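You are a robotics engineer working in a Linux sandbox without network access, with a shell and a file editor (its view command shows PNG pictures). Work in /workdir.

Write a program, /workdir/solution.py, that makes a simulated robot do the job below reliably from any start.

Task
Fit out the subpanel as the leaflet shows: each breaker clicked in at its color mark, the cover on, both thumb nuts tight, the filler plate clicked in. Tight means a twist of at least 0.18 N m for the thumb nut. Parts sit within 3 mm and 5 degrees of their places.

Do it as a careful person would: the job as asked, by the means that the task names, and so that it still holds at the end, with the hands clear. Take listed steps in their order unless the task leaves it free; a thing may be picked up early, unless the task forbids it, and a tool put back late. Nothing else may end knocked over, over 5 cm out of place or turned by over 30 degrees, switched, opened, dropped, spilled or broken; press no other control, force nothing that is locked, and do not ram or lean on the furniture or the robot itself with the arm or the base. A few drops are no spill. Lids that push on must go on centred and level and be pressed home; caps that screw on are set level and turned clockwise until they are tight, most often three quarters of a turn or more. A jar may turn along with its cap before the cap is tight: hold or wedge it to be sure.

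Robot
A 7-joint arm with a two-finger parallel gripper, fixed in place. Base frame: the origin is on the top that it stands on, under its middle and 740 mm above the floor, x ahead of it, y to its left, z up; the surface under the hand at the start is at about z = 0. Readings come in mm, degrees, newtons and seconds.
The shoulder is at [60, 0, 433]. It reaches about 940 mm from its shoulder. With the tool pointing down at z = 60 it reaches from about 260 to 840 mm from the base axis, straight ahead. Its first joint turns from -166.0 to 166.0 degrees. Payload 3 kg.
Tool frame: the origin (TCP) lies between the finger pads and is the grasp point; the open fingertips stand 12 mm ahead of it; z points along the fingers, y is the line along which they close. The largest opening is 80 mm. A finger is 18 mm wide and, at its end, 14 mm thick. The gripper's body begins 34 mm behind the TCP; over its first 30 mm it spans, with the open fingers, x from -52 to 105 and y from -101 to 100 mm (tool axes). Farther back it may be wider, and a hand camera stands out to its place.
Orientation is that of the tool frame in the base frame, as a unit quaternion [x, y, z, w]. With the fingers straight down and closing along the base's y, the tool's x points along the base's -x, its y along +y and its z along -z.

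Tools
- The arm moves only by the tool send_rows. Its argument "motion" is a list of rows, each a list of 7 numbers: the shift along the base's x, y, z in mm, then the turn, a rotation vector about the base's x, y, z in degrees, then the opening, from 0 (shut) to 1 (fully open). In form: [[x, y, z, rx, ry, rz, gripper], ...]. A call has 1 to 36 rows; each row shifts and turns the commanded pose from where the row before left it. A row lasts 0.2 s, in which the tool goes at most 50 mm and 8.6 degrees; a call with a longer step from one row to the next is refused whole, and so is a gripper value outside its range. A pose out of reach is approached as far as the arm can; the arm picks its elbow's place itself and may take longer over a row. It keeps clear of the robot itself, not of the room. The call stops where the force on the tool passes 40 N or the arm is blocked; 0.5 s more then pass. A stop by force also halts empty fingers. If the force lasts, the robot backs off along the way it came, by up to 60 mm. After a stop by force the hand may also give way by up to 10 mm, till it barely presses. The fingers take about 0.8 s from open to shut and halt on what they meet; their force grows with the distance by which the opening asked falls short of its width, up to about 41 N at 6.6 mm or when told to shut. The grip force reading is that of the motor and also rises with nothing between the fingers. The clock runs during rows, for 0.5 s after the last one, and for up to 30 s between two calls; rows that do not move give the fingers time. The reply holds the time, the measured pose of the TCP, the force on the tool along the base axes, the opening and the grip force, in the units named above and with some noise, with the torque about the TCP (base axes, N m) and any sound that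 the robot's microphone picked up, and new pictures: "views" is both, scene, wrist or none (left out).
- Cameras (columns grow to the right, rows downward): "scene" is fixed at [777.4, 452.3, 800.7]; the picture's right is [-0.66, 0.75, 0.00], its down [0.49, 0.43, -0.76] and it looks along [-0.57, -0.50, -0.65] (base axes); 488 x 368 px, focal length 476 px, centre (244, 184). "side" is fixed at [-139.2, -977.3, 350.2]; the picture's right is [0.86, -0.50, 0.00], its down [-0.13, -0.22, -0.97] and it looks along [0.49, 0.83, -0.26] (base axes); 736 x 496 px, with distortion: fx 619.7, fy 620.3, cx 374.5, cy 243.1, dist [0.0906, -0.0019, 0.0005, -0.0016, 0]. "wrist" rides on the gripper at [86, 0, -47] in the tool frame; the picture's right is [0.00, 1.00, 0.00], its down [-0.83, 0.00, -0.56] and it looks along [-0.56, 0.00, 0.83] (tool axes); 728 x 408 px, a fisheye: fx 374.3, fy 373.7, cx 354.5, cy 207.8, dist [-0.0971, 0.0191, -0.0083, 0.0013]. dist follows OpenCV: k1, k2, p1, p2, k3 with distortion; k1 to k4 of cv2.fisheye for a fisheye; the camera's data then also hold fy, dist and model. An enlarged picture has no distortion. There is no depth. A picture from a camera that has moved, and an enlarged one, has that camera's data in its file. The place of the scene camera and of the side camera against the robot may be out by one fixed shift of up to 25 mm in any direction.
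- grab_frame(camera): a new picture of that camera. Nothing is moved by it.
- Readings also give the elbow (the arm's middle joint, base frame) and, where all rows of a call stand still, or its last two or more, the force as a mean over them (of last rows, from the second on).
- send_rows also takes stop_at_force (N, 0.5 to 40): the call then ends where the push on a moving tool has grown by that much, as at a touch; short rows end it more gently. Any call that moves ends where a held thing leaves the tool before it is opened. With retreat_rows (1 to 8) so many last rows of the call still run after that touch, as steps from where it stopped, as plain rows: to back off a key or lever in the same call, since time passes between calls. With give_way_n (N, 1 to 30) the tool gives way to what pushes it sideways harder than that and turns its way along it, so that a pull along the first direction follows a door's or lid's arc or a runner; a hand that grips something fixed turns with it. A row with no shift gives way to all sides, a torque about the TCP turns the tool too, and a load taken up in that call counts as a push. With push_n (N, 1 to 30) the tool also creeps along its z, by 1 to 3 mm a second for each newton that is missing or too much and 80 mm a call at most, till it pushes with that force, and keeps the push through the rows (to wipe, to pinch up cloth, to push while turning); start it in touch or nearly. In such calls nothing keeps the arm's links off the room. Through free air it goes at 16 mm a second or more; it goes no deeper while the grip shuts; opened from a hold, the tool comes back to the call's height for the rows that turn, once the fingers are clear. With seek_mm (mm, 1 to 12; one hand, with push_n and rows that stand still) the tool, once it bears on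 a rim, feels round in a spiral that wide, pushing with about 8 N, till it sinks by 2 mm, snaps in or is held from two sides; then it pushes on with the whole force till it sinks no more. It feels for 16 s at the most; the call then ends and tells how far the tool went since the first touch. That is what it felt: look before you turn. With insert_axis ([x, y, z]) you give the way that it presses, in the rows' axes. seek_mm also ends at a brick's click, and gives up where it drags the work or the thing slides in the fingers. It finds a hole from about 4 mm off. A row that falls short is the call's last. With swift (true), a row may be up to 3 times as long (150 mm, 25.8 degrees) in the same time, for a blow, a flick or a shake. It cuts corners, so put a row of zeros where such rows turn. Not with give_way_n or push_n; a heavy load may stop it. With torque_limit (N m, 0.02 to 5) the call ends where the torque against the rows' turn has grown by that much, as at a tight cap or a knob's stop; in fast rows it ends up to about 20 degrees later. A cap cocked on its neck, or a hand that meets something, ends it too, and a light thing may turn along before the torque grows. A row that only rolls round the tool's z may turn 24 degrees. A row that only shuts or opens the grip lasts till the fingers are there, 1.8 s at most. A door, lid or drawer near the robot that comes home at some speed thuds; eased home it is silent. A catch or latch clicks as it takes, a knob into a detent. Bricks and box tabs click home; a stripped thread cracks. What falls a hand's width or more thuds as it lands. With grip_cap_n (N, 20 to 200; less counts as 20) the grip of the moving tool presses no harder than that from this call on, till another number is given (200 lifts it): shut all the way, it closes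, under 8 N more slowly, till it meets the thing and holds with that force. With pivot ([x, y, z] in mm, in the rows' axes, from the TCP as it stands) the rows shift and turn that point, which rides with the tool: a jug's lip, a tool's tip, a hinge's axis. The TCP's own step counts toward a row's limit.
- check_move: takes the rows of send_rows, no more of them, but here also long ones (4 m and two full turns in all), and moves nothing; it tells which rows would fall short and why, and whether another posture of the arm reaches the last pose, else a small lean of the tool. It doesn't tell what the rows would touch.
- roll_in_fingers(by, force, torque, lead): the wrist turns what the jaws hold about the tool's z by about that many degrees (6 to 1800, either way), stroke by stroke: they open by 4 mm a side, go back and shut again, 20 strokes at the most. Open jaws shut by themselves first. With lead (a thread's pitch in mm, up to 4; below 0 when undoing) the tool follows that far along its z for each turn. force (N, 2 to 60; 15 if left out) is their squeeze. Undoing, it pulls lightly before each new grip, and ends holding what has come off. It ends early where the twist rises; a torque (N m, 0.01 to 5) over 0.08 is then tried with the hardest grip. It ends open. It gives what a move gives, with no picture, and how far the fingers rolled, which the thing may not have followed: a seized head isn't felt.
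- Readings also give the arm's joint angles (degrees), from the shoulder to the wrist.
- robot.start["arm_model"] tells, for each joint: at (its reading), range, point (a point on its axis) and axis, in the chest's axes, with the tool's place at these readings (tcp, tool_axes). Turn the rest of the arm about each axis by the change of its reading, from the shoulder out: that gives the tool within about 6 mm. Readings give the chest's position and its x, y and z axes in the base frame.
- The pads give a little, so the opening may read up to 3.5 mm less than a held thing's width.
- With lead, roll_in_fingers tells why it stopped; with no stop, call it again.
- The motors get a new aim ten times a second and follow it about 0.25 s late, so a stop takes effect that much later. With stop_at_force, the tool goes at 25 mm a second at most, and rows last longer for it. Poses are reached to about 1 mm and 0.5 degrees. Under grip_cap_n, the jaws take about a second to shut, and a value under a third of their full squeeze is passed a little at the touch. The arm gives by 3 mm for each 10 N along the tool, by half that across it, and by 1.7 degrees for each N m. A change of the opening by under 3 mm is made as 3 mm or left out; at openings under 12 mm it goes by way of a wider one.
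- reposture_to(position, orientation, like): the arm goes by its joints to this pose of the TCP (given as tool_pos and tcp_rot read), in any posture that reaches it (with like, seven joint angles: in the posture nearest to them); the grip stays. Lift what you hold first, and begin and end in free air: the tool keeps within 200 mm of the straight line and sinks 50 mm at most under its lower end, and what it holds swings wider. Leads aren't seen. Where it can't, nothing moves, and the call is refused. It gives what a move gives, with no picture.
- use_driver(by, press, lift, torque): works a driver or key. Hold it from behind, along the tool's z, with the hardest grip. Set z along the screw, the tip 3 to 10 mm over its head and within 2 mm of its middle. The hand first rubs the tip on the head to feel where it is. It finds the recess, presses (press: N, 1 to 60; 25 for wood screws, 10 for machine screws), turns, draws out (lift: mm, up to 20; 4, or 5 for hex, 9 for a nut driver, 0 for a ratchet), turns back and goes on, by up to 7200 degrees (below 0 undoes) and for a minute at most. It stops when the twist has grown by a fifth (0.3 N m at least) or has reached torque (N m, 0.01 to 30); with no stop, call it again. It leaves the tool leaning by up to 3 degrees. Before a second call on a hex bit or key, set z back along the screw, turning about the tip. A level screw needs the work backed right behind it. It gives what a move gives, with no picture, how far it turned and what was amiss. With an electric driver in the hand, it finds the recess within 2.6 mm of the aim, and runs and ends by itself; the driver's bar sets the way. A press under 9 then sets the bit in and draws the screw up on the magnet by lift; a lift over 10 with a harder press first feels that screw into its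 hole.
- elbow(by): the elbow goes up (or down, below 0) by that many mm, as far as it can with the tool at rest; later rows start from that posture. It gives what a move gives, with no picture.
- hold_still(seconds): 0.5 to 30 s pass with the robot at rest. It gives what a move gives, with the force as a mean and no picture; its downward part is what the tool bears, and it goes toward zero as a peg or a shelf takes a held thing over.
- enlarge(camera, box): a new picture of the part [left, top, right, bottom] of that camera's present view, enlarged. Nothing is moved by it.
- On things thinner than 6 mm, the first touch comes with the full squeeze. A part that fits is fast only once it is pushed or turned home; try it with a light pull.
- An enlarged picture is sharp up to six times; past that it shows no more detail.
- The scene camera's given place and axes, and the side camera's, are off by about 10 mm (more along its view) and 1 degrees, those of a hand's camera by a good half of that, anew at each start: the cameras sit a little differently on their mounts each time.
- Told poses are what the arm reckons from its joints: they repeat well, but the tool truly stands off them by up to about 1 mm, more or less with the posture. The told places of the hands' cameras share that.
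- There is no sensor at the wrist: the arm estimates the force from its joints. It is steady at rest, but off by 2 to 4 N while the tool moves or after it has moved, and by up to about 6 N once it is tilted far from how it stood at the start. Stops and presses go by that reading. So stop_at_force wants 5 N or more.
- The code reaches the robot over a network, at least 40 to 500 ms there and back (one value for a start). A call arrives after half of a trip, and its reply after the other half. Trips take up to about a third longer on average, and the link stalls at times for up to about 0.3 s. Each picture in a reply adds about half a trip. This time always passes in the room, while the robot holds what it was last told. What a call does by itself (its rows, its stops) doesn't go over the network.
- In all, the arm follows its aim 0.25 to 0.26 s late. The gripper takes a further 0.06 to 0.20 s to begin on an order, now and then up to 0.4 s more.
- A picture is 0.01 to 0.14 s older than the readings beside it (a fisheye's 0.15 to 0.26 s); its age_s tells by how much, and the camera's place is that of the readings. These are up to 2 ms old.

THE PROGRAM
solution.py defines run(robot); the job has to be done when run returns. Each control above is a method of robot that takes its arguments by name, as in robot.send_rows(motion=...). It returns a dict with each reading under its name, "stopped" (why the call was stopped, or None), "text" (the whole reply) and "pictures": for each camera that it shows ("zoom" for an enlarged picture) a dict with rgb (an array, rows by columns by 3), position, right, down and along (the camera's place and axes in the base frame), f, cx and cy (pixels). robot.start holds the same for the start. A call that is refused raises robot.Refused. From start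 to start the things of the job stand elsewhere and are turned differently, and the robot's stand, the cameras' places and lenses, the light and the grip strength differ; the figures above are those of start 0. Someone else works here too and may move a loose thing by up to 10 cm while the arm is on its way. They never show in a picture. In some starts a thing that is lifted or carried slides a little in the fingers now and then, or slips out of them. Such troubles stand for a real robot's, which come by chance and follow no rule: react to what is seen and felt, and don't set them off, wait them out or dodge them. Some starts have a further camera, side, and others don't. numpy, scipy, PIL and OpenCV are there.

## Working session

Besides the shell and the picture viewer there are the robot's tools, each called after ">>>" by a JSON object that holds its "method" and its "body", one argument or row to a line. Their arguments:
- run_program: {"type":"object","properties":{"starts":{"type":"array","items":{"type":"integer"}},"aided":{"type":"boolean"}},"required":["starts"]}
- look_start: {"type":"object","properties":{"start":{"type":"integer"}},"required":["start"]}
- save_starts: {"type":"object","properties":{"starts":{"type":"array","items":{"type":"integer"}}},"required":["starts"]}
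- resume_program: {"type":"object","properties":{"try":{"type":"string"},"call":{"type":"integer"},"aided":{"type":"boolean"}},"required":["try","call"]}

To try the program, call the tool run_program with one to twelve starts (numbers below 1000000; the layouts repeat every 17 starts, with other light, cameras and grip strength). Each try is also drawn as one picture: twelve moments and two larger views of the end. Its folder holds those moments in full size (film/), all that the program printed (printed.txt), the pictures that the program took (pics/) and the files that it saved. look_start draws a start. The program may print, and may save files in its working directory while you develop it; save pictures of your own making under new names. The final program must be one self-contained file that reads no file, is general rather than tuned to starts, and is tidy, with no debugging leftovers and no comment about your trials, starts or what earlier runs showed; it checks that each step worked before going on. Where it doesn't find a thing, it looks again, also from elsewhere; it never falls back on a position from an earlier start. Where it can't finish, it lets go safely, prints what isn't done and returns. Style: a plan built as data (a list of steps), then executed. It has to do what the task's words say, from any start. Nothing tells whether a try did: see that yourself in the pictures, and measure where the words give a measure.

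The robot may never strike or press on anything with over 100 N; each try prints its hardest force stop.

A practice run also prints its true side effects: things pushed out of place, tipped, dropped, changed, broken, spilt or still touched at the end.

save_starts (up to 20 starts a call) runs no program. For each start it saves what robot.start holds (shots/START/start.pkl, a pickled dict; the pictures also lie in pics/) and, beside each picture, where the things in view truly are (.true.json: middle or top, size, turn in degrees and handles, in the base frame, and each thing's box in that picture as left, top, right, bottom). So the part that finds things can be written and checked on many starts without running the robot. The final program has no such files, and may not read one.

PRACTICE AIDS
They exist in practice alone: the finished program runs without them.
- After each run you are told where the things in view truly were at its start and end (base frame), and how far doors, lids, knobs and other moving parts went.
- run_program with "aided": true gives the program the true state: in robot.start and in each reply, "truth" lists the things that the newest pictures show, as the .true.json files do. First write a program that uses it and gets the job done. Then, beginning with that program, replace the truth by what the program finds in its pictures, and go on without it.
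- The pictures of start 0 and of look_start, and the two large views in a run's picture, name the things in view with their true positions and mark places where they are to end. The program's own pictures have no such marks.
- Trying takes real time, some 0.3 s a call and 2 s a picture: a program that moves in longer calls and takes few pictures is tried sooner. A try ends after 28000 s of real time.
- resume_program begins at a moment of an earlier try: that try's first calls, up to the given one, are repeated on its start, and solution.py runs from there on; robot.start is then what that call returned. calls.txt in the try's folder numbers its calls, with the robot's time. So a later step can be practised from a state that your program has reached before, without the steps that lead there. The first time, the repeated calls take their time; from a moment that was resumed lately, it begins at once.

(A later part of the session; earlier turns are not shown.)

```bash
cd /workdir && ls && cat mk.sh && cat src/a_geom.py && cat src/b_arm.py
```

```text
ba.py
crop.py
e1.py
e2.py
e3.py
exp_base.py
exp_hand.py
fitdev.py
head.py
kin.py
lib0.py
mk.sh
mont.py
pics
runs
shots
solution.py
src
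start0
t1.py
t2.py
t3.py
t4.py
tri.py
truth.py
v
x0.npy
#!/bin/bash
cat src/a_geom.py src/b_arm.py exp_hand.py $1 > solution.py
import math
from dataclasses import dataclass, field

import cv2
import numpy as np
from scipy.sparse.csgraph import dijkstra
from scipy.spatial.transform import Rotation

# --------------------------------------------------------------------------
# Poses: 4x4 matrices, millimetres and degrees
# --------------------------------------------------------------------------

UP = np.array([0.0, 0.0, 1.0])


def pose(position=(0, 0, 0), turn=None):
    out = np.eye(4)
    out[:3, 3] = position
    if turn is not None:
        out[:3, :3] = turn
    return out


def shift(x=0.0, y=0.0, z=0.0):
    return pose((x, y, z))


def twist(vector):
    """The pose of a shift (first three numbers) and a rotation vector (last three)."""
    return pose(vector[:3], cv2.Rodrigues(np.radians(np.asarray(vector[3:6], float)))[0])


def turn(axis, degrees):
    vector = np.zeros(6)
    vector[3 + "xyz".index(axis)] = degrees
    return twist(vector)


def flat(x, y, yaw, z=0.0):
    return shift(x, y, z) @ turn("z", yaw)


def inv(T):
    return pose(-T[:3, :3].T @ T[:3, 3], T[:3, :3].T)


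def apply(T, points):
    return np.asarray(points, float) @ T[:3, :3].T + T[:3, 3]


def rotvec(matrix):
    return Rotation.from_matrix(matrix).as_rotvec(degrees=True)


def apart(A, B):
    """Distance and angle between two poses."""
    return np.linalg.norm(A[:3, 3] - B[:3, 3]), np.linalg.norm(rotvec(A[:3, :3] @ B[:3, :3].T))


def between(A, B, share):
    spin = twist(np.r_[0, 0, 0, share * rotvec(B[:3, :3] @ A[:3, :3].T)])
    return pose(A[:3, 3] + share * (B[:3, 3] - A[:3, 3]), spin[:3, :3] @ A[:3, :3])


def yaw_of(T):
    return math.degrees(math.atan2(T[1, 0], T[0, 0]))


def unit(v):
    v = np.asarray(v, float)
    return v / np.maximum(np.linalg.norm(v, axis=-1, keepdims=True), 1e-12)


def square_up(matrix):
    u, _, vt = np.linalg.svd(matrix)
    return u @ vt


def box(x0, x1, y0, y1, z0, z1):
    return np.array([[x0, y0, z0], [x1, y1, z1]], float)


def corners(b):
    return np.array([[b[i, 0], b[j, 1], b[k, 2]] for i in (0, 1) for j in (0, 1) for k in (0, 1)])


def rays_blocked(eye, points, boxes, slack=0.35):
    """Whether the line of sight from eye to each point passes through one of the boxes."""
    blocked = np.zeros(len(points), bool)
    ray = points - eye
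    ray = np.where(np.abs(ray) < 1e-9, 1e-9, ray)
    for lo, hi in boxes:
        trim = np.minimum(slack, (hi - lo) / 3)
        a, b = (lo + trim - eye) / ray, (hi - trim - eye) / ray
        enter, leave = np.minimum(a, b).max(1), np.maximum(a, b).min(1)
        blocked |= (enter < leave) & (enter < 1) & (leave > 0)
    return blocked


# --------------------------------------------------------------------------
# The arm: kinematics and clearance
# --------------------------------------------------------------------------

SHOULDER = np.array([60.0, 0.0, 433.0])
UPPER_ARM = np.array([82.5, 0.0, 316.0])
FOREARM = np.array([-82.5, 0.0, 384.0])
WRIST = np.array([-88.0, 0.0, 207.0])
# The elbow is kept short of straight, and the wrist from folding back on the forearm.
JOINT_RANGE = np.array([[-164, 164], [-99, 99], [-164, 164], [33, 174],
                        [-164, 164], [-33, 125], [-209, 119]], float)
TOOL_DOWN = pose(turn=np.diag([-1.0, 1.0, -1.0]))
FINGERTIP = 12.0
FULL_GAP = 80.0

# Balls round the links: (frame, x, y, z, radius), the frames as in link_frames.
LINK_BALLS = np.array([
    (0, 0, 60, 0, 64), (0, 0, -60, 0, 64),
    (1, 0, 0, 110, 64), (1, 0, 0, 190, 64), (1, 35, 0, 265, 64),
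    (2, 0, 52, 0, 60), (2, 0, -52, 0, 60), (2, -55, 0, 65, 60),
    (2, -82.5, 0, 130, 60), (2, -82.5, 0, 175, 56),
    (3, 0, 55, -165, 42), (3, 0, 80, -115, 36), (3, 0, 85, -62, 40),
    (3, 0, 75, 0, 53), (3, 0, 15, 0, 53),
    (4, -45, 0, 0, 56), (4, -88, 0, -38, 52), (4, -88, 0, 15, 52), (4, -88, 0, 70, 50)])
UPPER_BALLS, LOWER_BALLS = slice(0, 4), slice(9, None)
TRUNK_BALLS = np.array([(60, 0, z, 67) for z in (125, 170, 215, 260, 305, 350, 395)]
                       + [(-20, 0, 130, 80)], float)


def about_z(angle):
    c, s, o = np.cos(angle), np.sin(angle), np.zeros_like(angle)
    return np.stack([c, -s, o, s, c, o, o, o, o + 1], -1).reshape(*np.shape(angle), 3, 3)


def about_y(angle):
    c, s, o = np.cos(angle), np.sin(angle), np.zeros_like(angle)
    return np.stack([c, o, s, o, o + 1, o, -s, o, c], -1).reshape(*np.shape(angle), 3, 3)


def link_frames(joints):
    """Frames of the turret, upper arm, forearm, both wrist links and the tool."""
    a = np.radians(np.asarray(joints, float))
    z, y = about_z(a), about_y(a)
    out = np.zeros((*a.shape[:-1], 6, 4, 4))
    R, p = out[..., :3, :3], out[..., :3, 3]
    out[..., 3, 3] = 1
    R[..., 0, :, :] = z[..., 0, :, :]
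    R[..., 1, :, :] = z[..., 0, :, :] @ y[..., 1, :, :] @ z[..., 2, :, :]
    for k, spin in ((2, y), (3, z), (4, y), (5, z)):
        R[..., k, :, :] = R[..., k - 1, :, :] @ spin[..., k + 1, :, :]
    p[..., 0, :] = p[..., 1, :] = SHOULDER
    p[..., 2, :] = SHOULDER + R[..., 1, :, :] @ UPPER_ARM
    p[..., 3, :] = p[..., 4, :] = p[..., 2, :] + R[..., 2, :, :] @ FOREARM
    p[..., 5, :] = p[..., 4, :] + R[..., 4, :, :] @ WRIST
    return out


def tool_at(joints):
    return link_frames(joints)[..., 5, :, :]


def joint_slack(joints):
    return np.minimum(joints - JOINT_RANGE[:, 0], JOINT_RANGE[:, 1] - joints).min(-1)


def postures(T, step=5.0):
    """The postures that put the tool at T, in closed form for a sweep of the last joint."""
    roll = np.arange(JOINT_RANGE[6, 0] + 1, JOINT_RANGE[6, 1], step)
    wrist = T[:3, :3] @ about_z(-np.radians(roll))
    span = T[:3, 3] - wrist @ WRIST - SHOULDER
    upper, lower = np.linalg.norm(UPPER_ARM), np.linalg.norm(FOREARM)
    cosine = ((span ** 2).sum(1) - upper ** 2 - lower ** 2) / (2 * upper * lower)
    a4 = (np.arccos(np.clip(cosine, -1, 1)) + math.atan2(UPPER_ARM[0], UPPER_ARM[2])
          - math.atan2(FOREARM[0], FOREARM[2]))
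    in_forearm = UPPER_ARM @ about_y(a4) + FOREARM
    in_wrist = np.einsum("nji,nj->ni", wrist, span)
    ratio = in_forearm[:, 2] / np.hypot(in_wrist[:, 0], in_wrist[:, 2])
    solvable = (np.abs(cosine) < 1) & (np.abs(ratio) < 1)
    found = []
    for bend in (1, -1):
        a6 = bend * np.arccos(np.clip(ratio, -1, 1)) - np.arctan2(in_wrist[:, 0], in_wrist[:, 2])
        between_links = np.einsum("nij,nj->ni", about_y(a6), in_wrist)
        a5 = np.arctan2(0, in_forearm[:, 0]) - np.arctan2(between_links[:, 1], between_links[:, 0])
        arm = wrist @ about_y(-a6) @ about_z(-a5) @ about_y(-a4)
        for lean in (1, -1):
            a1 = np.arctan2(lean * arm[:, 1, 2], lean * arm[:, 0, 2])
            a2 = lean * np.arccos(np.clip(arm[:, 2, 2], -1, 1))
            a3 = np.arctan2(lean * arm[:, 2, 1], -lean * arm[:, 2, 0])
            angles = (np.degrees(np.stack([a1, a2, a3, a4, a5, a6], 1)) + 180) % 360 - 180
            found.append(np.c_[angles, roll][solvable])
    found = np.concatenate(found)
    return found[joint_slack(found) > 0]


def jacobian(frames):
    """Metres and radians of the tool per radian of each joint."""
    link, axis = [0, 0, 1, 2, 3, 4, 5], [2, 1, 2, 1, 2, 1, 2]
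    axes = np.stack([frames[..., k, :3, a] for k, a in zip(link, axis)], -2)
    origins = frames[..., :3, 3]
    lever = origins[..., 5:, :] - origins[..., link, :]
    return np.swapaxes(np.concatenate([np.cross(axes, lever) / 1000, axes], -1), -1, -2)


def fill_in(waypoints, length=12.0, angle=4.0):
    """Tool poses in short steps along the straight lines between the waypoints."""
    poses = [waypoints[0]]
    for A, B in zip(waypoints, waypoints[1:]):
        distance, swing = apart(A, B)
        count = int(max(distance / length, swing / angle)) + 1
        poses += [between(A, B, k / count) for k in range(1, count + 1)]
    return np.array(poses)


def follow(starts, poses):
    """For each start from which the arm can take the tool through the poses, the postures passed.

    The arm takes the least joint motion that does each step."""
    joints = np.array(starts, float).reshape(-1, 7)
    passed, alive = np.zeros((len(joints), len(poses), 7)), np.arange(len(joints))
    for k, aim in enumerate(poses):
        before = joints
        for _ in range(2):
            frames = link_frames(joints)
            spin = aim[:3, :3] @ np.swapaxes(frames[:, 5, :3, :3], 1, 2)
            error = np.c_[(aim[:3, 3] - frames[:, 5, :3, 3]) / 1000,
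                          (spin - np.swapaxes(spin, 1, 2))[:, [2, 0, 1], [1, 2, 0]] / 2]
            J = jacobian(frames)
            Jt = np.swapaxes(J, 1, 2)
            step = Jt @ np.linalg.solve(J @ Jt + 1e-7 * np.eye(6), error[..., None])
            joints = joints + np.degrees(step[..., 0])
        good = (joint_slack(joints) > 0) & (np.abs(joints - before).max(1, initial=0) < 16)
        joints, alive = joints[good], alive[good]
        if not len(alive):
            break
        passed[alive, k] = joints
    return passed[alive]


def control(joints):
    """How far a posture is from a singular one."""
    return np.linalg.svd(jacobian(link_frames(joints)), compute_uv=False)[..., -1]


def awkwardness(joints):
    """A posture's cost: joints near their stops, a low elbow, a twisted arm, poor control."""
    slack = np.minimum(joints - JOINT_RANGE[:, 0], JOINT_RANGE[:, 1] - joints)
    elbow = link_frames(joints)[..., 2, 2, 3]
    return ((np.maximum(0, 16 - slack) ** 2).sum(-1) / 8 + (760 - elbow) / 12
            + np.abs(joints[..., 2]) / 8 + np.abs(joints[..., 4]) / 25
            + np.maximum(0, 0.1 - control(joints)) * 300)


class Solids:
    """A set of oriented boxes."""

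    def __init__(self, *placed):
        """Each argument is a pose and a list of boxes in its frame."""
        pairs = [(T, b) for T, boxes in placed for b in boxes]
        self.frames = np.array([T @ pose(b.mean(0)) for T, b in pairs]).reshape(-1, 4, 4)
        self.halves = np.array([(b[1] - b[0]) / 2 for _, b in pairs]).reshape(-1, 3)

    def __add__(self, other):
        out = Solids()
        out.frames = np.concatenate([self.frames, other.frames])
        out.halves = np.concatenate([self.halves, other.halves])
        return out

    def moved(self, T):
        out = Solids()
        out.frames, out.halves = T @ self.frames, self.halves
        return out

    def point_gap(self, points):
        """Distance from each point to the nearest box."""
        local = np.einsum("mji,...mj->...mi", self.frames[:, :3, :3],
                          points[..., None, :] - self.frames[:, :3, 3])
        outside = np.maximum(np.abs(local) - self.halves, 0)
        return np.linalg.norm(outside, axis=-1).min(-1, initial=1e3)

    def lowest(self, poses):
        """Height of the lowest corner with the set at each pose."""
        placed = poses[:, None] @ self.frames
        drop = (np.abs(placed[..., 2, :3]) * self.halves).sum(-1)
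        return (placed[..., 2, 3] - drop).min(1, initial=1e3)

    def gap(self, poses, other):
        """A lower bound of the distance to another set with this one at each pose."""
        placed = poses[:, None] @ self.frames
        far = np.einsum("mji,nkmj->nkmi", other.frames[:, :3, :3],
                        placed[:, :, None, :3, 3] - other.frames[:, :3, 3])
        gaps = (np.linalg.norm(np.maximum(np.abs(far) - other.halves, 0), axis=-1)
                - np.linalg.norm(self.halves, axis=1)[:, None])
        n, k, m = np.nonzero(gaps < 45)
        if len(n):
            mine = np.swapaxes(placed[n, k, :3, :3], 1, 2)
            theirs = np.swapaxes(other.frames[m, :3, :3], 1, 2)
            crossed = np.cross(mine[:, :, None], theirs[:, None] + 1e-6).reshape(-1, 9, 3)
            axes = np.concatenate([mine, theirs, unit(crossed)], 1)
            offset = placed[n, k, :3, 3] - other.frames[m, :3, 3]
            reach = (np.abs(axes @ np.swapaxes(mine, 1, 2)) @ self.halves[k, :, None]
                     + np.abs(axes @ np.swapaxes(theirs, 1, 2)) @ other.halves[m, :, None])
            separation = (np.abs(axes @ offset[:, :, None]) - reach).max((1, 2))
            gaps[n, k, m] = np.where(separation > 0, np.maximum(separation, gaps[n, k, m]), separation)
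        return gaps.min((1, 2), initial=1e3)


def finger_boxes(gap):
    half = gap / 2
    one = [box(-9, 9, half, half + 14, -6, FINGERTIP), box(-10, 10, half + 5, half + 20, -16, -6),
           box(-11, 11, half + 5, half + 27, -34, -16)]
    return one + [np.sort(b * [1, -1, 1], axis=0) for b in one]


PALM_BOXES = [box(-22, 22, -101, 101, -62, -34), box(-32, 32, -103, 103, -100, -62),
              box(-53, -20, -18, 18, -83, -40)]
PALM = Solids((np.eye(4), PALM_BOXES + [box(25, 85, -6, 6, -100, -62), box(-42, 42, -97, 0, -152, -105)]),
              (shift(95, 0, -60) @ turn("y", -34), [box(-15, 15, -17, 17, -15, 15)]))
STAND = Solids((np.eye(4), [box(-210, 152, -132, 220, 68, 101), box(-115, 115, -115, 115, 0, 68),
                            box(-210, -130, 135, 215, 100, 1500)]))


def fingers(gap):
    return Solids((np.eye(4), finger_boxes(gap)))


def arm_clearance(joints, hand, room):
    """For each posture, how far the links keep from the table, the room and the arm itself.

    hand is what rides on the tool; it is checked against the arm alone."""
    frames = link_frames(joints)
    on = frames[:, LINK_BALLS[:, 0].astype(int)]
    centres = np.einsum("nkij,kj->nki", on[..., :3, :3], LINK_BALLS[:, 1:4]) + on[..., :3, 3]
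    radii = LINK_BALLS[:, 4]
    outside = (np.minimum(room.point_gap(centres), centres[..., 2]) - radii).min(1)
    trunk = np.broadcast_to(TRUNK_BALLS[:, :3], (len(joints), len(TRUNK_BALLS), 3))
    body = np.concatenate([trunk, centres[:, UPPER_BALLS]], 1)
    body_radii = np.r_[TRUNK_BALLS[:, 3], radii[UPPER_BALLS]]
    links = (np.linalg.norm(centres[:, LOWER_BALLS, None] - body[:, None], axis=-1)
             - radii[LOWER_BALLS, None] - body_radii).min((1, 2))
    tool = frames[:, 5]
    in_tool = np.einsum("nji,nkj->nki", tool[:, :3, :3], body - tool[:, None, :3, 3])
    return np.minimum(np.minimum(outside, links), (hand.point_gap(in_tool) - body_radii).min(1))


def hand_clearance(poses, hand, room):
    return np.minimum(hand.gap(poses, room), hand.lowest(poses))


def find_route(start, goal, hand, room, tilt_limit, loaded, barred=()):
    """Postures between which the arm can swing by its joints, clear of the room, or None.

    tilt_limit bounds how far the tool may lean from its slope at the two ends.
    A loaded arm has to stay away from singular postures, and any arm from the barred ones."""
    ends = np.array([start, goal], float)
    tools = tool_at(ends)
    hand_room = min(22.0, hand_clearance(tools, hand, room).min() - 2)
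    arm_room = min(25.0, arm_clearance(ends, hand, room).min() - 3)
    slopes = tools[:, 2, :3]
    leeway = tilt_limit + math.degrees(math.acos(np.clip(slopes[0] @ slopes[1], -1, 1))) / 2
    least_control = min(0.046, 0.9 * control(ends).min()) if loaded else 0.0
    chance = np.random.default_rng(len(barred))
    shunned = np.array(barred).reshape(-1, 7)

    def tests(spare):
        return (lambda q: joint_slack(q) > min(9 * spare, joint_slack(ends).min()) - 0.01,
                lambda q: tool_at(q)[:, 2, :3] @ unit(slopes.sum(0)) > math.cos(math.radians(leeway)),
                lambda q: np.abs(q[:, None] - shunned).max(2).min(1, initial=99) > 6,
                lambda q: control(q) > least_control + 0.015 * spare,
                lambda q: hand_clearance(tool_at(q), hand, room) > hand_room + 15 * spare,
                lambda q: arm_clearance(q, hand, room) > arm_room + 10 * spare)

    def free(a, b):
        path = np.linspace(a, b, int(np.abs(a - b).max() / 2.5) + 3)[1:-1]
        return all(test(path).all() for test in tests(0))

    def scatter(count, spread):
        q = ends[0] + np.clip(chance.uniform(-0.3, 1.3, (count * 25, 1)), 0, 1) * (ends[1] - ends[0])
        untwist = q[:, 2] * np.clip(chance.uniform(-0.5, 1.6, len(q)), 0, 1.3)
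        q += np.outer(untwist, [1, 0, -1, 0, 0, 0, 0])
        q += chance.normal(0, spread, q.shape) * [8, 10, 5, 10, 12, 14, 8]
        for test in tests(1):
            q = q[test(q)][:count * 12]
        return list(q[:count])

    nodes, verdicts = list(ends), {}
    for count, spread in ((0, 0), (1, 0), (40, 1), (60, 1.5), (80, 3)):
        if count == 1:
            nodes += [path[-1] for q, T in zip(ends, tools) for dz in (50, 130)
                      for path in follow(q, fill_in([T, shift(z=dz) @ T]))]
        elif count:
            nodes += scatter(count, spread)
        points = np.array(nodes)
        costs = np.linalg.norm((points[:, None] - points) * [1.5, 2, 1, 2, 1, 1.5, 0.7], axis=-1) + 50
        for (i, j), good in verdicts.items():
            costs[i, j] = costs[j, i] = costs[i, j] if good else np.inf
        for _ in range(500):
            length, before = dijkstra(costs, indices=0, return_predecessors=True)
            if not np.isfinite(length[1]):
                break
            chain = [1]
            while chain[0]:
                chain.insert(0, before[chain[0]])
            for i, j in list(zip(chain, chain[1:]))[::-1]:
                if (i, j) not in verdicts:
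                    verdicts[i, j] = verdicts[j, i] = free(nodes[i], nodes[j])
                if not verdicts[i, j]:
                    costs[i, j] = costs[j, i] = np.inf
                    break
            else:
                return [nodes[i] for i in chain[1:]]
    return None
```

```bash
cd /workdir && cat exp_hand.py && cat e3.py
```

```text
import pickle, time
np.set_printoptions(suppress=True,linewidth=170,precision=1)
class Arm:
    def __init__(s,robot):
        s.r=robot; s.last=robot.start; s.aim=s.tool; s.g=min(1,s.last['finger_gap']/80) if s.last['grasp_force']<5 else 0
    @property
    def tool(s): return pose(s.last['tool_pos'],Rotation.from_quat(s.last['tcp_rot']).as_matrix())
    @property
    def q(s): return np.array(s.last['joint angles'])
    def go(s,T=None,g=None,step=40,rstep=8,hold=0,**kw):
        T=s.aim if T is None else T
        if g is not None: s.g=g
        d=T[:3,3]-s.aim[:3,3]; rv=rotvec(T[:3,:3]@s.aim[:3,:3].T)
        n=max(1,int(math.ceil(max(np.linalg.norm(d)/step,np.linalg.norm(rv)/rstep))))
        rows=[[*map(float,d/n),*map(float,rv/n),s.g]]*n+[[0,0,0,0,0,0,s.g]]*hold
        while rows:
            s.last=s.r.send_rows(motion=rows[:36],**kw); rows=rows[36:]
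            if s.last['stopped']: s.aim=s.tool; return s.last['stopped']
        s.aim=T
        if 'push_n' in kw or 'give_way_n' in kw: s.aim=s.tool
    def rep(s,q):
        T=tool_at(q)
        t0=time.time()
        try:
            s.last=s.r.reposture_to(position=T[:3,3].tolist(),orientation=Rotation.from_matrix(T[:3,:3]).as_quat().tolist(),like=list(map(float,q)))
        except s.r.Refused as e:
            print('REFUSED',e,s.q,q,round(time.time()-t0,1)); return False
        s.aim=T; print('   rep',q,s.q-q,s.last['clock'],s.last['stopped'],'real',round(time.time()-t0,1)); return True
    def swing(s,q,hand,room,tilt=32):
        barred=[]
        for tries in range(6):
            route=find_route(s.q,q,hand,room,tilt,s.g==0,barred)
            print('route',None if route is None else len(route))
            for node in route:
                if not s.rep(node): barred.append((s.q+node)/2); break
            else: return
        raise RuntimeError('refused')
    def show(s,tag=''):
        r=s.last; extra=[l for l in r['text'].split('\n') if l.split(':')[0] not in ('clock','tool_pos','tcp_rot','force','mean force','moment','finger_gap','grasp_force','joint angles','elbow','chest position','chest axes',"joints allow a turn about the tool's z of",'stops so far')]
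        print(tag,r['clock'],r['tool_pos'],'cmd',s.aim[:3,3],'rot',rotvec(s.tool[:3,:3]@s.aim[:3,:3].T),'F',r['force'],'M',r['moment'],'gap',r['finger_gap'],r['grasp_force'],extra)
    def snap(s,name,cam='wrist',box=None):
        r=s.r.grab_frame(camera=cam) if box is None else s.r.enlarge(camera=cam,box=list(box))
        p=list(r['pictures'].values())[0]
        cv2.imwrite(name+'.png',p['rgb'][:,:,::-1]); pickle.dump((p,r.get('truth'),s.last['tool_pos'],s.last['tcp_rot']),open(name+'.pkl','wb'))
        return p
    def tr(s,name,cam='wrist'):
        for t in s.r.grab_frame(camera=cam).get('truth',[]):
            if name in t['name']: print('   truth',{k:v for k,v in t.items() if k not in('size','box')})
def yp(T):
    y=T[:3,1]; yaw=math.degrees(math.atan2(y[1],y[0]))-90
    R=turn('z',-yaw)[:3,:3]@T[:3,:3]@TOOL_DOWN[:3,:3].T
    return yaw,math.degrees(math.atan2(R[0,2],R[0,0]))
def transit(A,B,way):
    (ya,pa),(yb,pb)=yp(A),yp(B); d=(yb-ya+180)%360-180+360*way
    if abs(d)>280: return None
    return [pose(between(A,B,s)[:3,3])@turn('z',ya+d*s)@turn('y',pa+(pb-pa)*s)@TOOL_DOWN for s in np.linspace(0,1,7)]
def carry(pairs,h,load,room,near):
    out=[]
    for G,T in pairs:
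        for way in (0,1,-1):
            mid=transit(pose([*G[:2,3],h],G[:3,:3]),pose([*T[:2,3],h],T[:3,:3]),way)
            if mid is None: continue
            P=fill_in([G,*mid,T])[::-1]
            for r in follow(postures(T),P):
                if arm_clearance(r[::3],load,room).min()<10: continue
                up=follow(r[-1],fill_in([G,mid[0]]))
                if len(up): out.append((awkwardness(r).max()+abs(r[-1]-near).max()/30+len(P)/15,up[0,-1],G,mid,T,r[0],joint_slack(r).min()))
    return min(out,key=lambda o:o[0]) if out else None
def sidebox(c,P,h):
    d=np.array(P)-c['position']; z=d@c['along']; H,W=c['rgb'].shape[:2]
    u=c['cx']+c['f']*(d@c['right'])/z; v=c['cy']+c['f']*(d@c['down'])/z; h=h*c['f']/z
    return [max(0,int(u-h)),max(0,int(v-h)),min(W,int(u+h)),min(H,int(v+h))]
PAN=flat(310,-50,-90.2); LEAF=flat(572,-111,-89)
ROOM=STAND+Solids((PAN,[box(-135,135,-110,110,0,104),box(-160,160,-135,135,0,9)]),(LEAF@shift(0,-96,0)@turn('x',-30),[box(-210,210,0,6,0,304)]),(np.eye(4),[box(100,560,-620,-220,0,78)]))
HELD=Solids((np.eye(4),[box(-25,25,-38,38,-12,63)]))
INHAND=[150,104,560,408]
import sys
def cube(x,y,r,h): return (shift(x,y),[box(-r,r,-r,r,0,h)])
FIX=STAND+Solids((PAN,[box(-135,135,-110,110,0,104),box(-160,160,-135,135,0,9)]),(LEAF@shift(0,-96,0)@turn('x',-30),[box(-210,210,0,6,0,304)]))
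BR=[box(-12.3,12.3,-38,38,0,49.5),box(-12.3,12.3,-21,21,49.5,75)]
OTH=Solids((flat(137,-273,-75),BR),(flat(183,-428,-80),BR),(flat(411,-265,-87),[box(-25,25,-38,38,0,75)]),cube(375,-375,48,25),cube(493,-396,48,25),cube(127,-514,13,16),cube(377,-587,13,16),cube(233,-579,26,25))
RED=flat(268.43,-306.17,143.59+.82-90,12.3)@turn('y',-90)
FL=turn('z',180)
def move(a,pairs,g,h,tag,room=FIX,box_=INHAND):
    t=time.time(); c,q,G,mid,T,qe,sl=carry(pairs,h,PALM+fingers(g*80),room,a.q); print(tag,'plan',round(c),q,qe,round(sl),round(time.time()-t,1))
    if a is None: return
    a.swing(q,PALM+fingers(80),room)
    a.go(shift(z=30)@G,g=g); a.go(G,step=12,hold=1); a.show('down')
    a.go(g=0); a.show('shut')
    st=a.go(shift(z=15)@G,step=8); a.show('lift')
    st=st or a.go(mid[0],step=30,hold=2); a.show('up'); a.snap(tag+'a',box=box_)
    if st: raise RuntimeError('slipped')
    P=fill_in(mid,40,8); rows=[[*(B[:3,3]-A[:3,3]),*rotvec(B[:3,:3]@A[:3,:3].T),0] for A,B in zip(P,P[1:])]
    while rows: a.last=a.r.send_rows(motion=np.array(rows[:36]).tolist()); rows=rows[36:]
    a.aim=mid[-1]; a.show('over'); print(a.q)
    return T
def insert(a,B,slotX,tag,dx=0,dy=0,dyaw=0):
    G=B@shift(z=62.5)@TOOL_DOWN; T=PAN@flat(slotX+dx,-30+dy,dyaw,102.4)@TOOL_DOWN
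    T=move(a,[(G,T),(G@FL,T@FL)],.75,165,tag)
    a.go(shift(z=18)@T,step=20,hold=2); a.show('hover'); a.snap(tag+'b',box=[0,0,728,408])
    a.go(shift(z=-6)@T,step=3,stop_at_force=30); a.show('in'); a.tr('fift')
    a.go(g=.7); a.show('open'); a.go(shift(z=60)@T,hold=2); a.snap(tag+'e',box=[150,4,560,408]); a.tr('fift')
def standup(a,B,alpha,camdown,room,tag):
    s,c=math.sin(math.radians(alpha)),math.cos(math.radians(alpha))
    z=np.array([-c,0,-s]); x=np.array([-s,0,c])*(1 if camdown else -1)
    grip=pose([12*c+9*s+1.5-12.3,0,49.5+12*s+9*c+.7],np.array([x,np.cross(z,x),z]).T)
    G=B@grip
    pairs=[(G,S) for S in (flat(310,-480,yaw,.5)@grip for yaw in range(0,360,30)) if hand_clearance(S[None],PALM+fingers(56),room)[0]>6]
    print(len(pairs),hand_clearance(G[None],PALM+fingers(56),room))
    S=move(a,pairs,.7,160,tag,room); a.go(hold=2); a.snap(tag+'s',box=INHAND); a.tr('twen')
    a.go(shift(z=8)@S,step=25); a.go(shift(z=-3)@S,step=2,stop_at_force=7); a.show('set'); a.snap(tag+'t','side',sidebox(a.r.start['pictures']['side'],a.aim[:3,3],120))
    a.go(g=.72); a.go(a.aim@shift(z=-25),step=12); a.go(shift(z=100)@a.aim,hold=1); a.tr('twen'); print('wanted',yaw_of(S@inv(grip)))
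def lid(a):
    robot=a.r
    grip=shift(0,27,16.5)@TOOL_DOWN; C=flat(278.44,275.43,-91.14); T=PAN@shift(z=90.3)@grip
    T=move(a,[(C@grip,T),(C@grip@FL,T@FL)],.4,142,'c',box_=[0,0,728,408]); a.tr('cover')
    a.go(shift(z=20)@T,step=15,hold=2); a.show('hover'); a.snap('cb',box=[0,0,728,408]); a.tr('cover')
    for k in range(9):
        st=a.go(shift(z=-3)@a.aim,step=1.5,hold=2); a.show('in')
        if st or a.last['force'][2]>12: break
    a.go(g=.35); a.go(shift(z=40)@a.aim,hold=2); a.snap('ce',box=[0,0,728,408]); a.tr('cover')
def nut(a,P,X,tag,torque,seek):
    T=move(a,[(flat(*P,y,14.5)@TOOL_DOWN,PAN@flat(X,62,y+90,93.3+14.5)@TOOL_DOWN) for y in (0,90,180,270)],.55,145,tag)
    a.go(shift(z=13)@T,step=15,hold=2); a.snap(tag+'b',box=INHAND)
    a.go(shift(z=-2)@T,step=1.5,stop_at_force=8); a.show('touch'); a.tr('nut')
    if seek: a.go(hold=3,push_n=8,seek_mm=3); a.show('seek')
    for k in range(3):
        a.last=a.r.roll_in_fingers(by=720,force=20,torque=torque,lead=1.0); a.aim=a.tool; a.g=a.last['finger_gap']/80; a.show('roll'); print(a.q); a.tr('nut')
        if 'twist' in a.last['text'] or 'tight' in a.last['text']: break
    a.snap(tag+'d',box=INHAND)
    a.go(shift(z=60)@a.aim,g=.55)
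def filler(a):
    grip=shift(0,0,22)@TOOL_DOWN; G=flat(232.75,-578.78,115.26-180)@grip; T=PAN@flat(88.9,-30,0,93.3-7)@grip
    T=move(a,[(G@u,T@v) for u in (np.eye(4),FL) for v in (np.eye(4),FL)],.35,135,'f')
    a.go(shift(z=12)@T,step=15,hold=2); a.snap('fb',box=INHAND)
    for k in range(9):
        st=a.go(shift(z=-2)@a.aim,step=1,hold=2); a.show('in')
        if st or a.last['force'][2]>28: break
    a.go(g=.3); a.go(shift(z=40)@a.aim,hold=2); a.snap('fe',box=[0,0,728,408]); a.tr('fill')
def run(robot):
    sys.stdout=open('log.txt','w',buffering=1)
    a=Arm(robot); x=robot.start['tool_pos'][0]; t0=time.time(); BLUE=flat(137,-273,-75)
    if abs(x-232.7)<.2:
        lid(a); nut(a,(127,-514),-105,'n',.3,False); nut(a,(377,-587),105,'m',.25,True)
    elif abs(x-152.9)<.2:
        lid(a); filler(a); nut(a,(377,-587),105,'m',.4,False)
    else:
        k=int(abs(x)*10)%3; print('variant',k,x)
        insert(a,BLUE,-88.9,'b',*[(1.5,0,0),(0,2,0),(0,-1.5,2)][k])
        standup(a,RED,*[(42,False),(24,True),(35,False)][k],FIX+OTH,'r')
    print('real',time.time()-t0)
```

>>> {"method": "run_program", "body": {
  "starts": [17,34,51,68,119,136],
  "aided": true
}}

```text
start 17: the program ran to its end; ended at 273 s after 69 calls; force stops 0; side effects: none; picture: runs/015_start17/film.png
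truly, at the start (base frame, mm): subpanel cover middle [279.0, 275.0, 13.0], turned -91.0 degrees; fifteen-amp breaker middle [137.0, -273.0, 37.0], turned -75.0 degrees; twenty-amp breaker middle [247.0, -337.0, 12.0], turned -93.0 degrees; double breaker middle [411.0, -265.0, 37.0], turned -87.0 degrees; twenty-amp breaker middle [375.0, -375.0, 12.0], turned 164.0 degrees; fifteen-amp breaker middle [493.0, -396.0, 12.0], turned -10.0 degrees; ground fault breaker middle [183.0, -428.0, 37.0], turned -80.0 degrees; thumb nut middle [127.0, -514.0, 8.0], turned 18.0 degrees; thumb nut middle [377.0, -587.0, 8.0], turned 95.0 degrees; filler plate middle [233.0, -579.0, 13.0], turned 115.0 degrees
truly, at the end (base frame, mm): subpanel cover middle [309.0, -50.0, 105.0], turned -90.0 degrees; fifteen-amp breaker middle [137.0, -273.0, 37.0], turned -75.0 degrees; twenty-amp breaker middle [247.0, -337.0, 12.0], turned -93.0 degrees; double breaker middle [411.0, -265.0, 37.0], turned -87.0 degrees; twenty-amp breaker middle [375.0, -375.0, 12.0], turned 164.0 degrees; fifteen-amp breaker middle [493.0, -396.0, 12.0], turned -10.0 degrees; ground fault breaker middle [183.0, -428.0, 37.0], turned -80.0 degrees; thumb nut middle [372.0, 55.0, 103.0], turned 16.0 degrees; thumb nut middle [350.0, -522.0, 8.0], turned 94.0 degrees; filler plate middle [233.0, -579.0, 13.0], turned 115.0 degrees; subpanel leaflet middle [572.0, -111.0, 133.0], turned -89.0 degrees

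start 34: the program ran to its end; ended at 109 s after 69 calls; force stops 1, the hardest at 40 N; side effects: none; picture: runs/015_start34/film.png
truly, at the start (base frame, mm): subpanel cover middle [279.0, 275.0, 13.0], turned -91.0 degrees; fifteen-amp breaker middle [137.0, -273.0, 37.0], turned -75.0 degrees; twenty-amp breaker middle [247.0, -337.0, 12.0], turned -93.0 degrees; double breaker middle [411.0, -265.0, 37.0], turned -87.0 degrees; twenty-amp breaker middle [375.0, -375.0, 12.0], turned 164.0 degrees; fifteen-amp breaker middle [493.0, -396.0, 12.0], turned -10.0 degrees; ground fault breaker middle [183.0, -428.0, 37.0], turned -80.0 degrees; thumb nut middle [127.0, -514.0, 8.0], turned 18.0 degrees; thumb nut middle [377.0, -587.0, 8.0], turned 95.0 degrees; filler plate middle [233.0, -579.0, 13.0], turned 115.0 degrees
truly, at the end (base frame, mm): subpanel cover middle [310.0, -49.0, 105.0], turned -90.0 degrees; fifteen-amp breaker middle [137.0, -273.0, 37.0], turned -75.0 degrees; twenty-amp breaker middle [247.0, -337.0, 12.0], turned -93.0 degrees; double breaker middle [411.0, -265.0, 37.0], turned -87.0 degrees; twenty-amp breaker middle [375.0, -375.0, 12.0], turned 164.0 degrees; fifteen-amp breaker middle [493.0, -396.0, 12.0], turned -10.0 degrees; ground fault breaker middle [183.0, -428.0, 37.0], turned -80.0 degrees; thumb nut middle [127.0, -514.0, 8.0], turned 18.0 degrees; thumb nut middle [413.0, -550.0, 8.0], turned 95.0 degrees; filler plate middle [280.0, -138.0, 101.0], turned 90.0 degrees; subpanel leaflet middle [572.0, -111.0, 133.0], turned -89.0 degrees

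start 51: the program crashed; ended at 31 s after 23 calls; force stops 3, the hardest at 67 N; side effects: sp bath is still touched; picture: runs/015_start51/film.png
truly, at the start (base frame, mm): subpanel cover middle [279.0, 275.0, 13.0], turned -91.0 degrees; fifteen-amp breaker middle [137.0, -273.0, 37.0], turned -75.0 degrees; twenty-amp breaker middle [247.0, -337.0, 12.0], turned -93.0 degrees; double breaker middle [411.0, -265.0, 37.0], turned -87.0 degrees; twenty-amp breaker middle [375.0, -375.0, 12.0], turned 164.0 degrees; fifteen-amp breaker middle [493.0, -396.0, 12.0], turned -10.0 degrees; ground fault breaker middle [184.0, -428.0, 37.0], turned -80.0 degrees; thumb nut middle [127.0, -514.0, 8.0], turned 18.0 degrees; thumb nut middle [377.0, -587.0, 8.0], turned 95.0 degrees; filler plate middle [233.0, -579.0, 13.0], turned 115.0 degrees; subpanel leaflet middle [572.0, -111.0, 133.0], turned -89.0 degrees; cordless heat gun trigger middle [885.0, -24.0, 302.0], slid to -0.0 (shut 0.0, open 8.0)
truly, at the end (base frame, mm): subpanel cover middle [279.0, 275.0, 13.0], turned -91.0 degrees; fifteen-amp breaker middle [258.0, -111.0, 60.0], turned 180.0 degrees; twenty-amp breaker middle [247.0, -337.0, 12.0], turned -93.0 degrees; double breaker middle [411.0, -265.0, 37.0], turned -87.0 degrees; twenty-amp breaker middle [375.0, -375.0, 12.0], turned 164.0 degrees; fifteen-amp breaker middle [493.0, -396.0, 12.0], turned -10.0 degrees; ground fault breaker middle [180.0, -432.0, 37.0], turned -81.0 degrees; thumb nut middle [127.0, -514.0, 8.0], turned 18.0 degrees; thumb nut middle [377.0, -587.0, 8.0], turned 95.0 degrees; filler plate middle [233.0, -579.0, 13.0], turned 115.0 degrees; subpanel leaflet middle [572.0, -111.0, 133.0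], turned -89.0 degrees
truly, parts that move: cordless heat gun trigger slides from 0 (shut) to 8 (open) mm: -0 at the start, -0 to -0 on the way, -0 at the end
Traceback (most recent call last):
  File "solution.py", line 560, in run
    standup(a,RED,*[(42,False),(24,True),(35,False)][k],FIX+OTH,'r')
    ~~~~~~~^^^^^^^^^^^^^^^^^^^^^^^^^^^^^^^^^^^^^^^^^^^^^^^^^^^^^^^^^
  File "solution.py", line 520, in standup
    S=move(a,pairs,.7,160,tag,room); a.go(hold=2); a.snap(tag+'s',box=INHAND); a.tr('twen')
  File "solution.py", line 502, in move
    if st: raise RuntimeError('slipped')
           ^^^^^^^^^^^^^^^^^^^^^^^^^^^^^
RuntimeError: slipped

start 68: the program ran to its end; ended at 59 s after 35 calls; force stops 0; side effects: none; picture: runs/015_start68/film.png
truly, at the start (base frame, mm): subpanel cover middle [279.0, 275.0, 13.0], turned -91.0 degrees; fifteen-amp breaker middle [137.0, -273.0, 37.0], turned -75.0 degrees; twenty-amp breaker middle [247.0, -337.0, 12.0], turned -93.0 degrees; double breaker middle [411.0, -265.0, 37.0], turned -87.0 degrees; twenty-amp breaker middle [375.0, -375.0, 12.0], turned 164.0 degrees; fifteen-amp breaker middle [493.0, -396.0, 12.0], turned -10.0 degrees; ground fault breaker middle [183.0, -428.0, 37.0], turned -80.0 degrees; thumb nut middle [127.0, -514.0, 8.0], turned 18.0 degrees; thumb nut middle [377.0, -587.0, 8.0], turned 95.0 degrees; filler plate middle [233.0, -579.0, 13.0], turned 115.0 degrees; subpanel leaflet middle [572.0, -111.0, 133.0], turned -89.0 degrees
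truly, at the end (base frame, mm): subpanel cover middle [279.0, 275.0, 13.0], turned -91.0 degrees; fifteen-amp breaker middle [280.0, 39.0, 77.0], turned -90.0 degrees; twenty-amp breaker middle [311.0, -480.0, 38.0], turned 60.0 degrees; double breaker middle [411.0, -265.0, 37.0], turned -87.0 degrees; twenty-amp breaker middle [375.0, -375.0, 12.0], turned 164.0 degrees; fifteen-amp breaker middle [493.0, -396.0, 12.0], turned -10.0 degrees; ground fault breaker middle [181.0, -415.0, 37.0], turned -95.0 degrees; thumb nut middle [127.0, -514.0, 8.0], turned 18.0 degrees; thumb nut middle [377.0, -587.0, 8.0], turned 95.0 degrees; filler plate middle [233.0, -579.0, 13.0], turned 115.0 degrees; subpanel leaflet middle [572.0, -111.0, 133.0], turned -89.0 degrees

start 119: the program ran to its end; ended at 63 s after 35 calls; force stops 0; side effects: none; picture: runs/015_start119/film.png
truly, at the start (base frame, mm): subpanel cover middle [279.0, 275.0, 13.0], turned -91.0 degrees; fifteen-amp breaker middle [137.0, -273.0, 37.0], turned -75.0 degrees; twenty-amp breaker middle [247.0, -337.0, 12.0], turned -93.0 degrees; double breaker middle [411.0, -265.0, 37.0], turned -87.0 degrees; twenty-amp breaker middle [375.0, -375.0, 12.0], turned 164.0 degrees; fifteen-amp breaker middle [493.0, -396.0, 12.0], turned -10.0 degrees; ground fault breaker middle [183.0, -428.0, 37.0], turned -80.0 degrees; thumb nut middle [127.0, -514.0, 8.0], turned 18.0 degrees; thumb nut middle [377.0, -587.0, 8.0], turned 95.0 degrees; filler plate middle [233.0, -579.0, 13.0], turned 115.0 degrees; subpanel leaflet middle [572.0, -111.0, 133.0], turned -89.0 degrees
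truly, at the end (base frame, mm): subpanel cover middle [279.0, 275.0, 13.0], turned -91.0 degrees; fifteen-amp breaker middle [280.0, 39.0, 77.0], turned -90.0 degrees; twenty-amp breaker middle [311.0, -479.0, 38.0], turned 60.0 degrees; double breaker middle [411.0, -265.0, 37.0], turned -87.0 degrees; twenty-amp breaker middle [375.0, -375.0, 12.0], turned 164.0 degrees; fifteen-amp breaker middle [493.0, -396.0, 12.0], turned -10.0 degrees; ground fault breaker middle [185.0, -411.0, 37.0], turned -100.0 degrees; thumb nut middle [127.0, -514.0, 8.0], turned 18.0 degrees; thumb nut middle [377.0, -587.0, 8.0], turned 95.0 degrees; filler plate middle [233.0, -579.0, 13.0], turned 115.0 degrees; subpanel leaflet middle [572.0, -111.0, 133.0], turned -89.0 degrees

start 136: the program ran to its end; ended at 51 s after 35 calls; force stops 0; side effects: none; picture: runs/015_start136/film.png
truly, at the start (base frame, mm): subpanel cover middle [279.0, 275.0, 13.0], turned -91.0 degrees; fifteen-amp breaker middle [137.0, -273.0, 37.0], turned -75.0 degrees; twenty-amp breaker middle [247.0, -337.0, 12.0], turned -93.0 degrees; double breaker middle [411.0, -265.0, 37.0], turned -87.0 degrees; twenty-amp breaker middle [375.0, -375.0, 12.0], turned 164.0 degrees; fifteen-amp breaker middle [493.0, -396.0, 12.0], turned -10.0 degrees; ground fault breaker middle [183.0, -428.0, 37.0], turned -80.0 degrees; thumb nut middle [127.0, -514.0, 8.0], turned 18.0 degrees; thumb nut middle [377.0, -587.0, 8.0], turned 95.0 degrees; filler plate middle [233.0, -579.0, 13.0], turned 115.0 degrees; subpanel leaflet middle [572.0, -111.0, 133.0], turned -89.0 degrees
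truly, at the end (base frame, mm): subpanel cover middle [279.0, 275.0, 13.0], turned -91.0 degrees; fifteen-amp breaker middle [280.0, 39.0, 77.0], turned -90.0 degrees; twenty-amp breaker middle [311.0, -480.0, 38.0], turned 60.0 degrees; double breaker middle [411.0, -265.0, 37.0], turned -87.0 degrees; twenty-amp breaker middle [375.0, -375.0, 12.0], turned 164.0 degrees; fifteen-amp breaker middle [493.0, -396.0, 12.0], turned -10.0 degrees; ground fault breaker middle [184.0, -415.0, 37.0], turned -94.0 degrees; thumb nut middle [127.0, -514.0, 8.0], turned 18.0 degrees; thumb nut middle [377.0, -587.0, 8.0], turned 95.0 degrees; filler plate middle [233.0, -579.0, 13.0], turned 115.0 degrees; subpanel leaflet middle [572.0, -111.0, 133.0], turned -89.0 degrees
```

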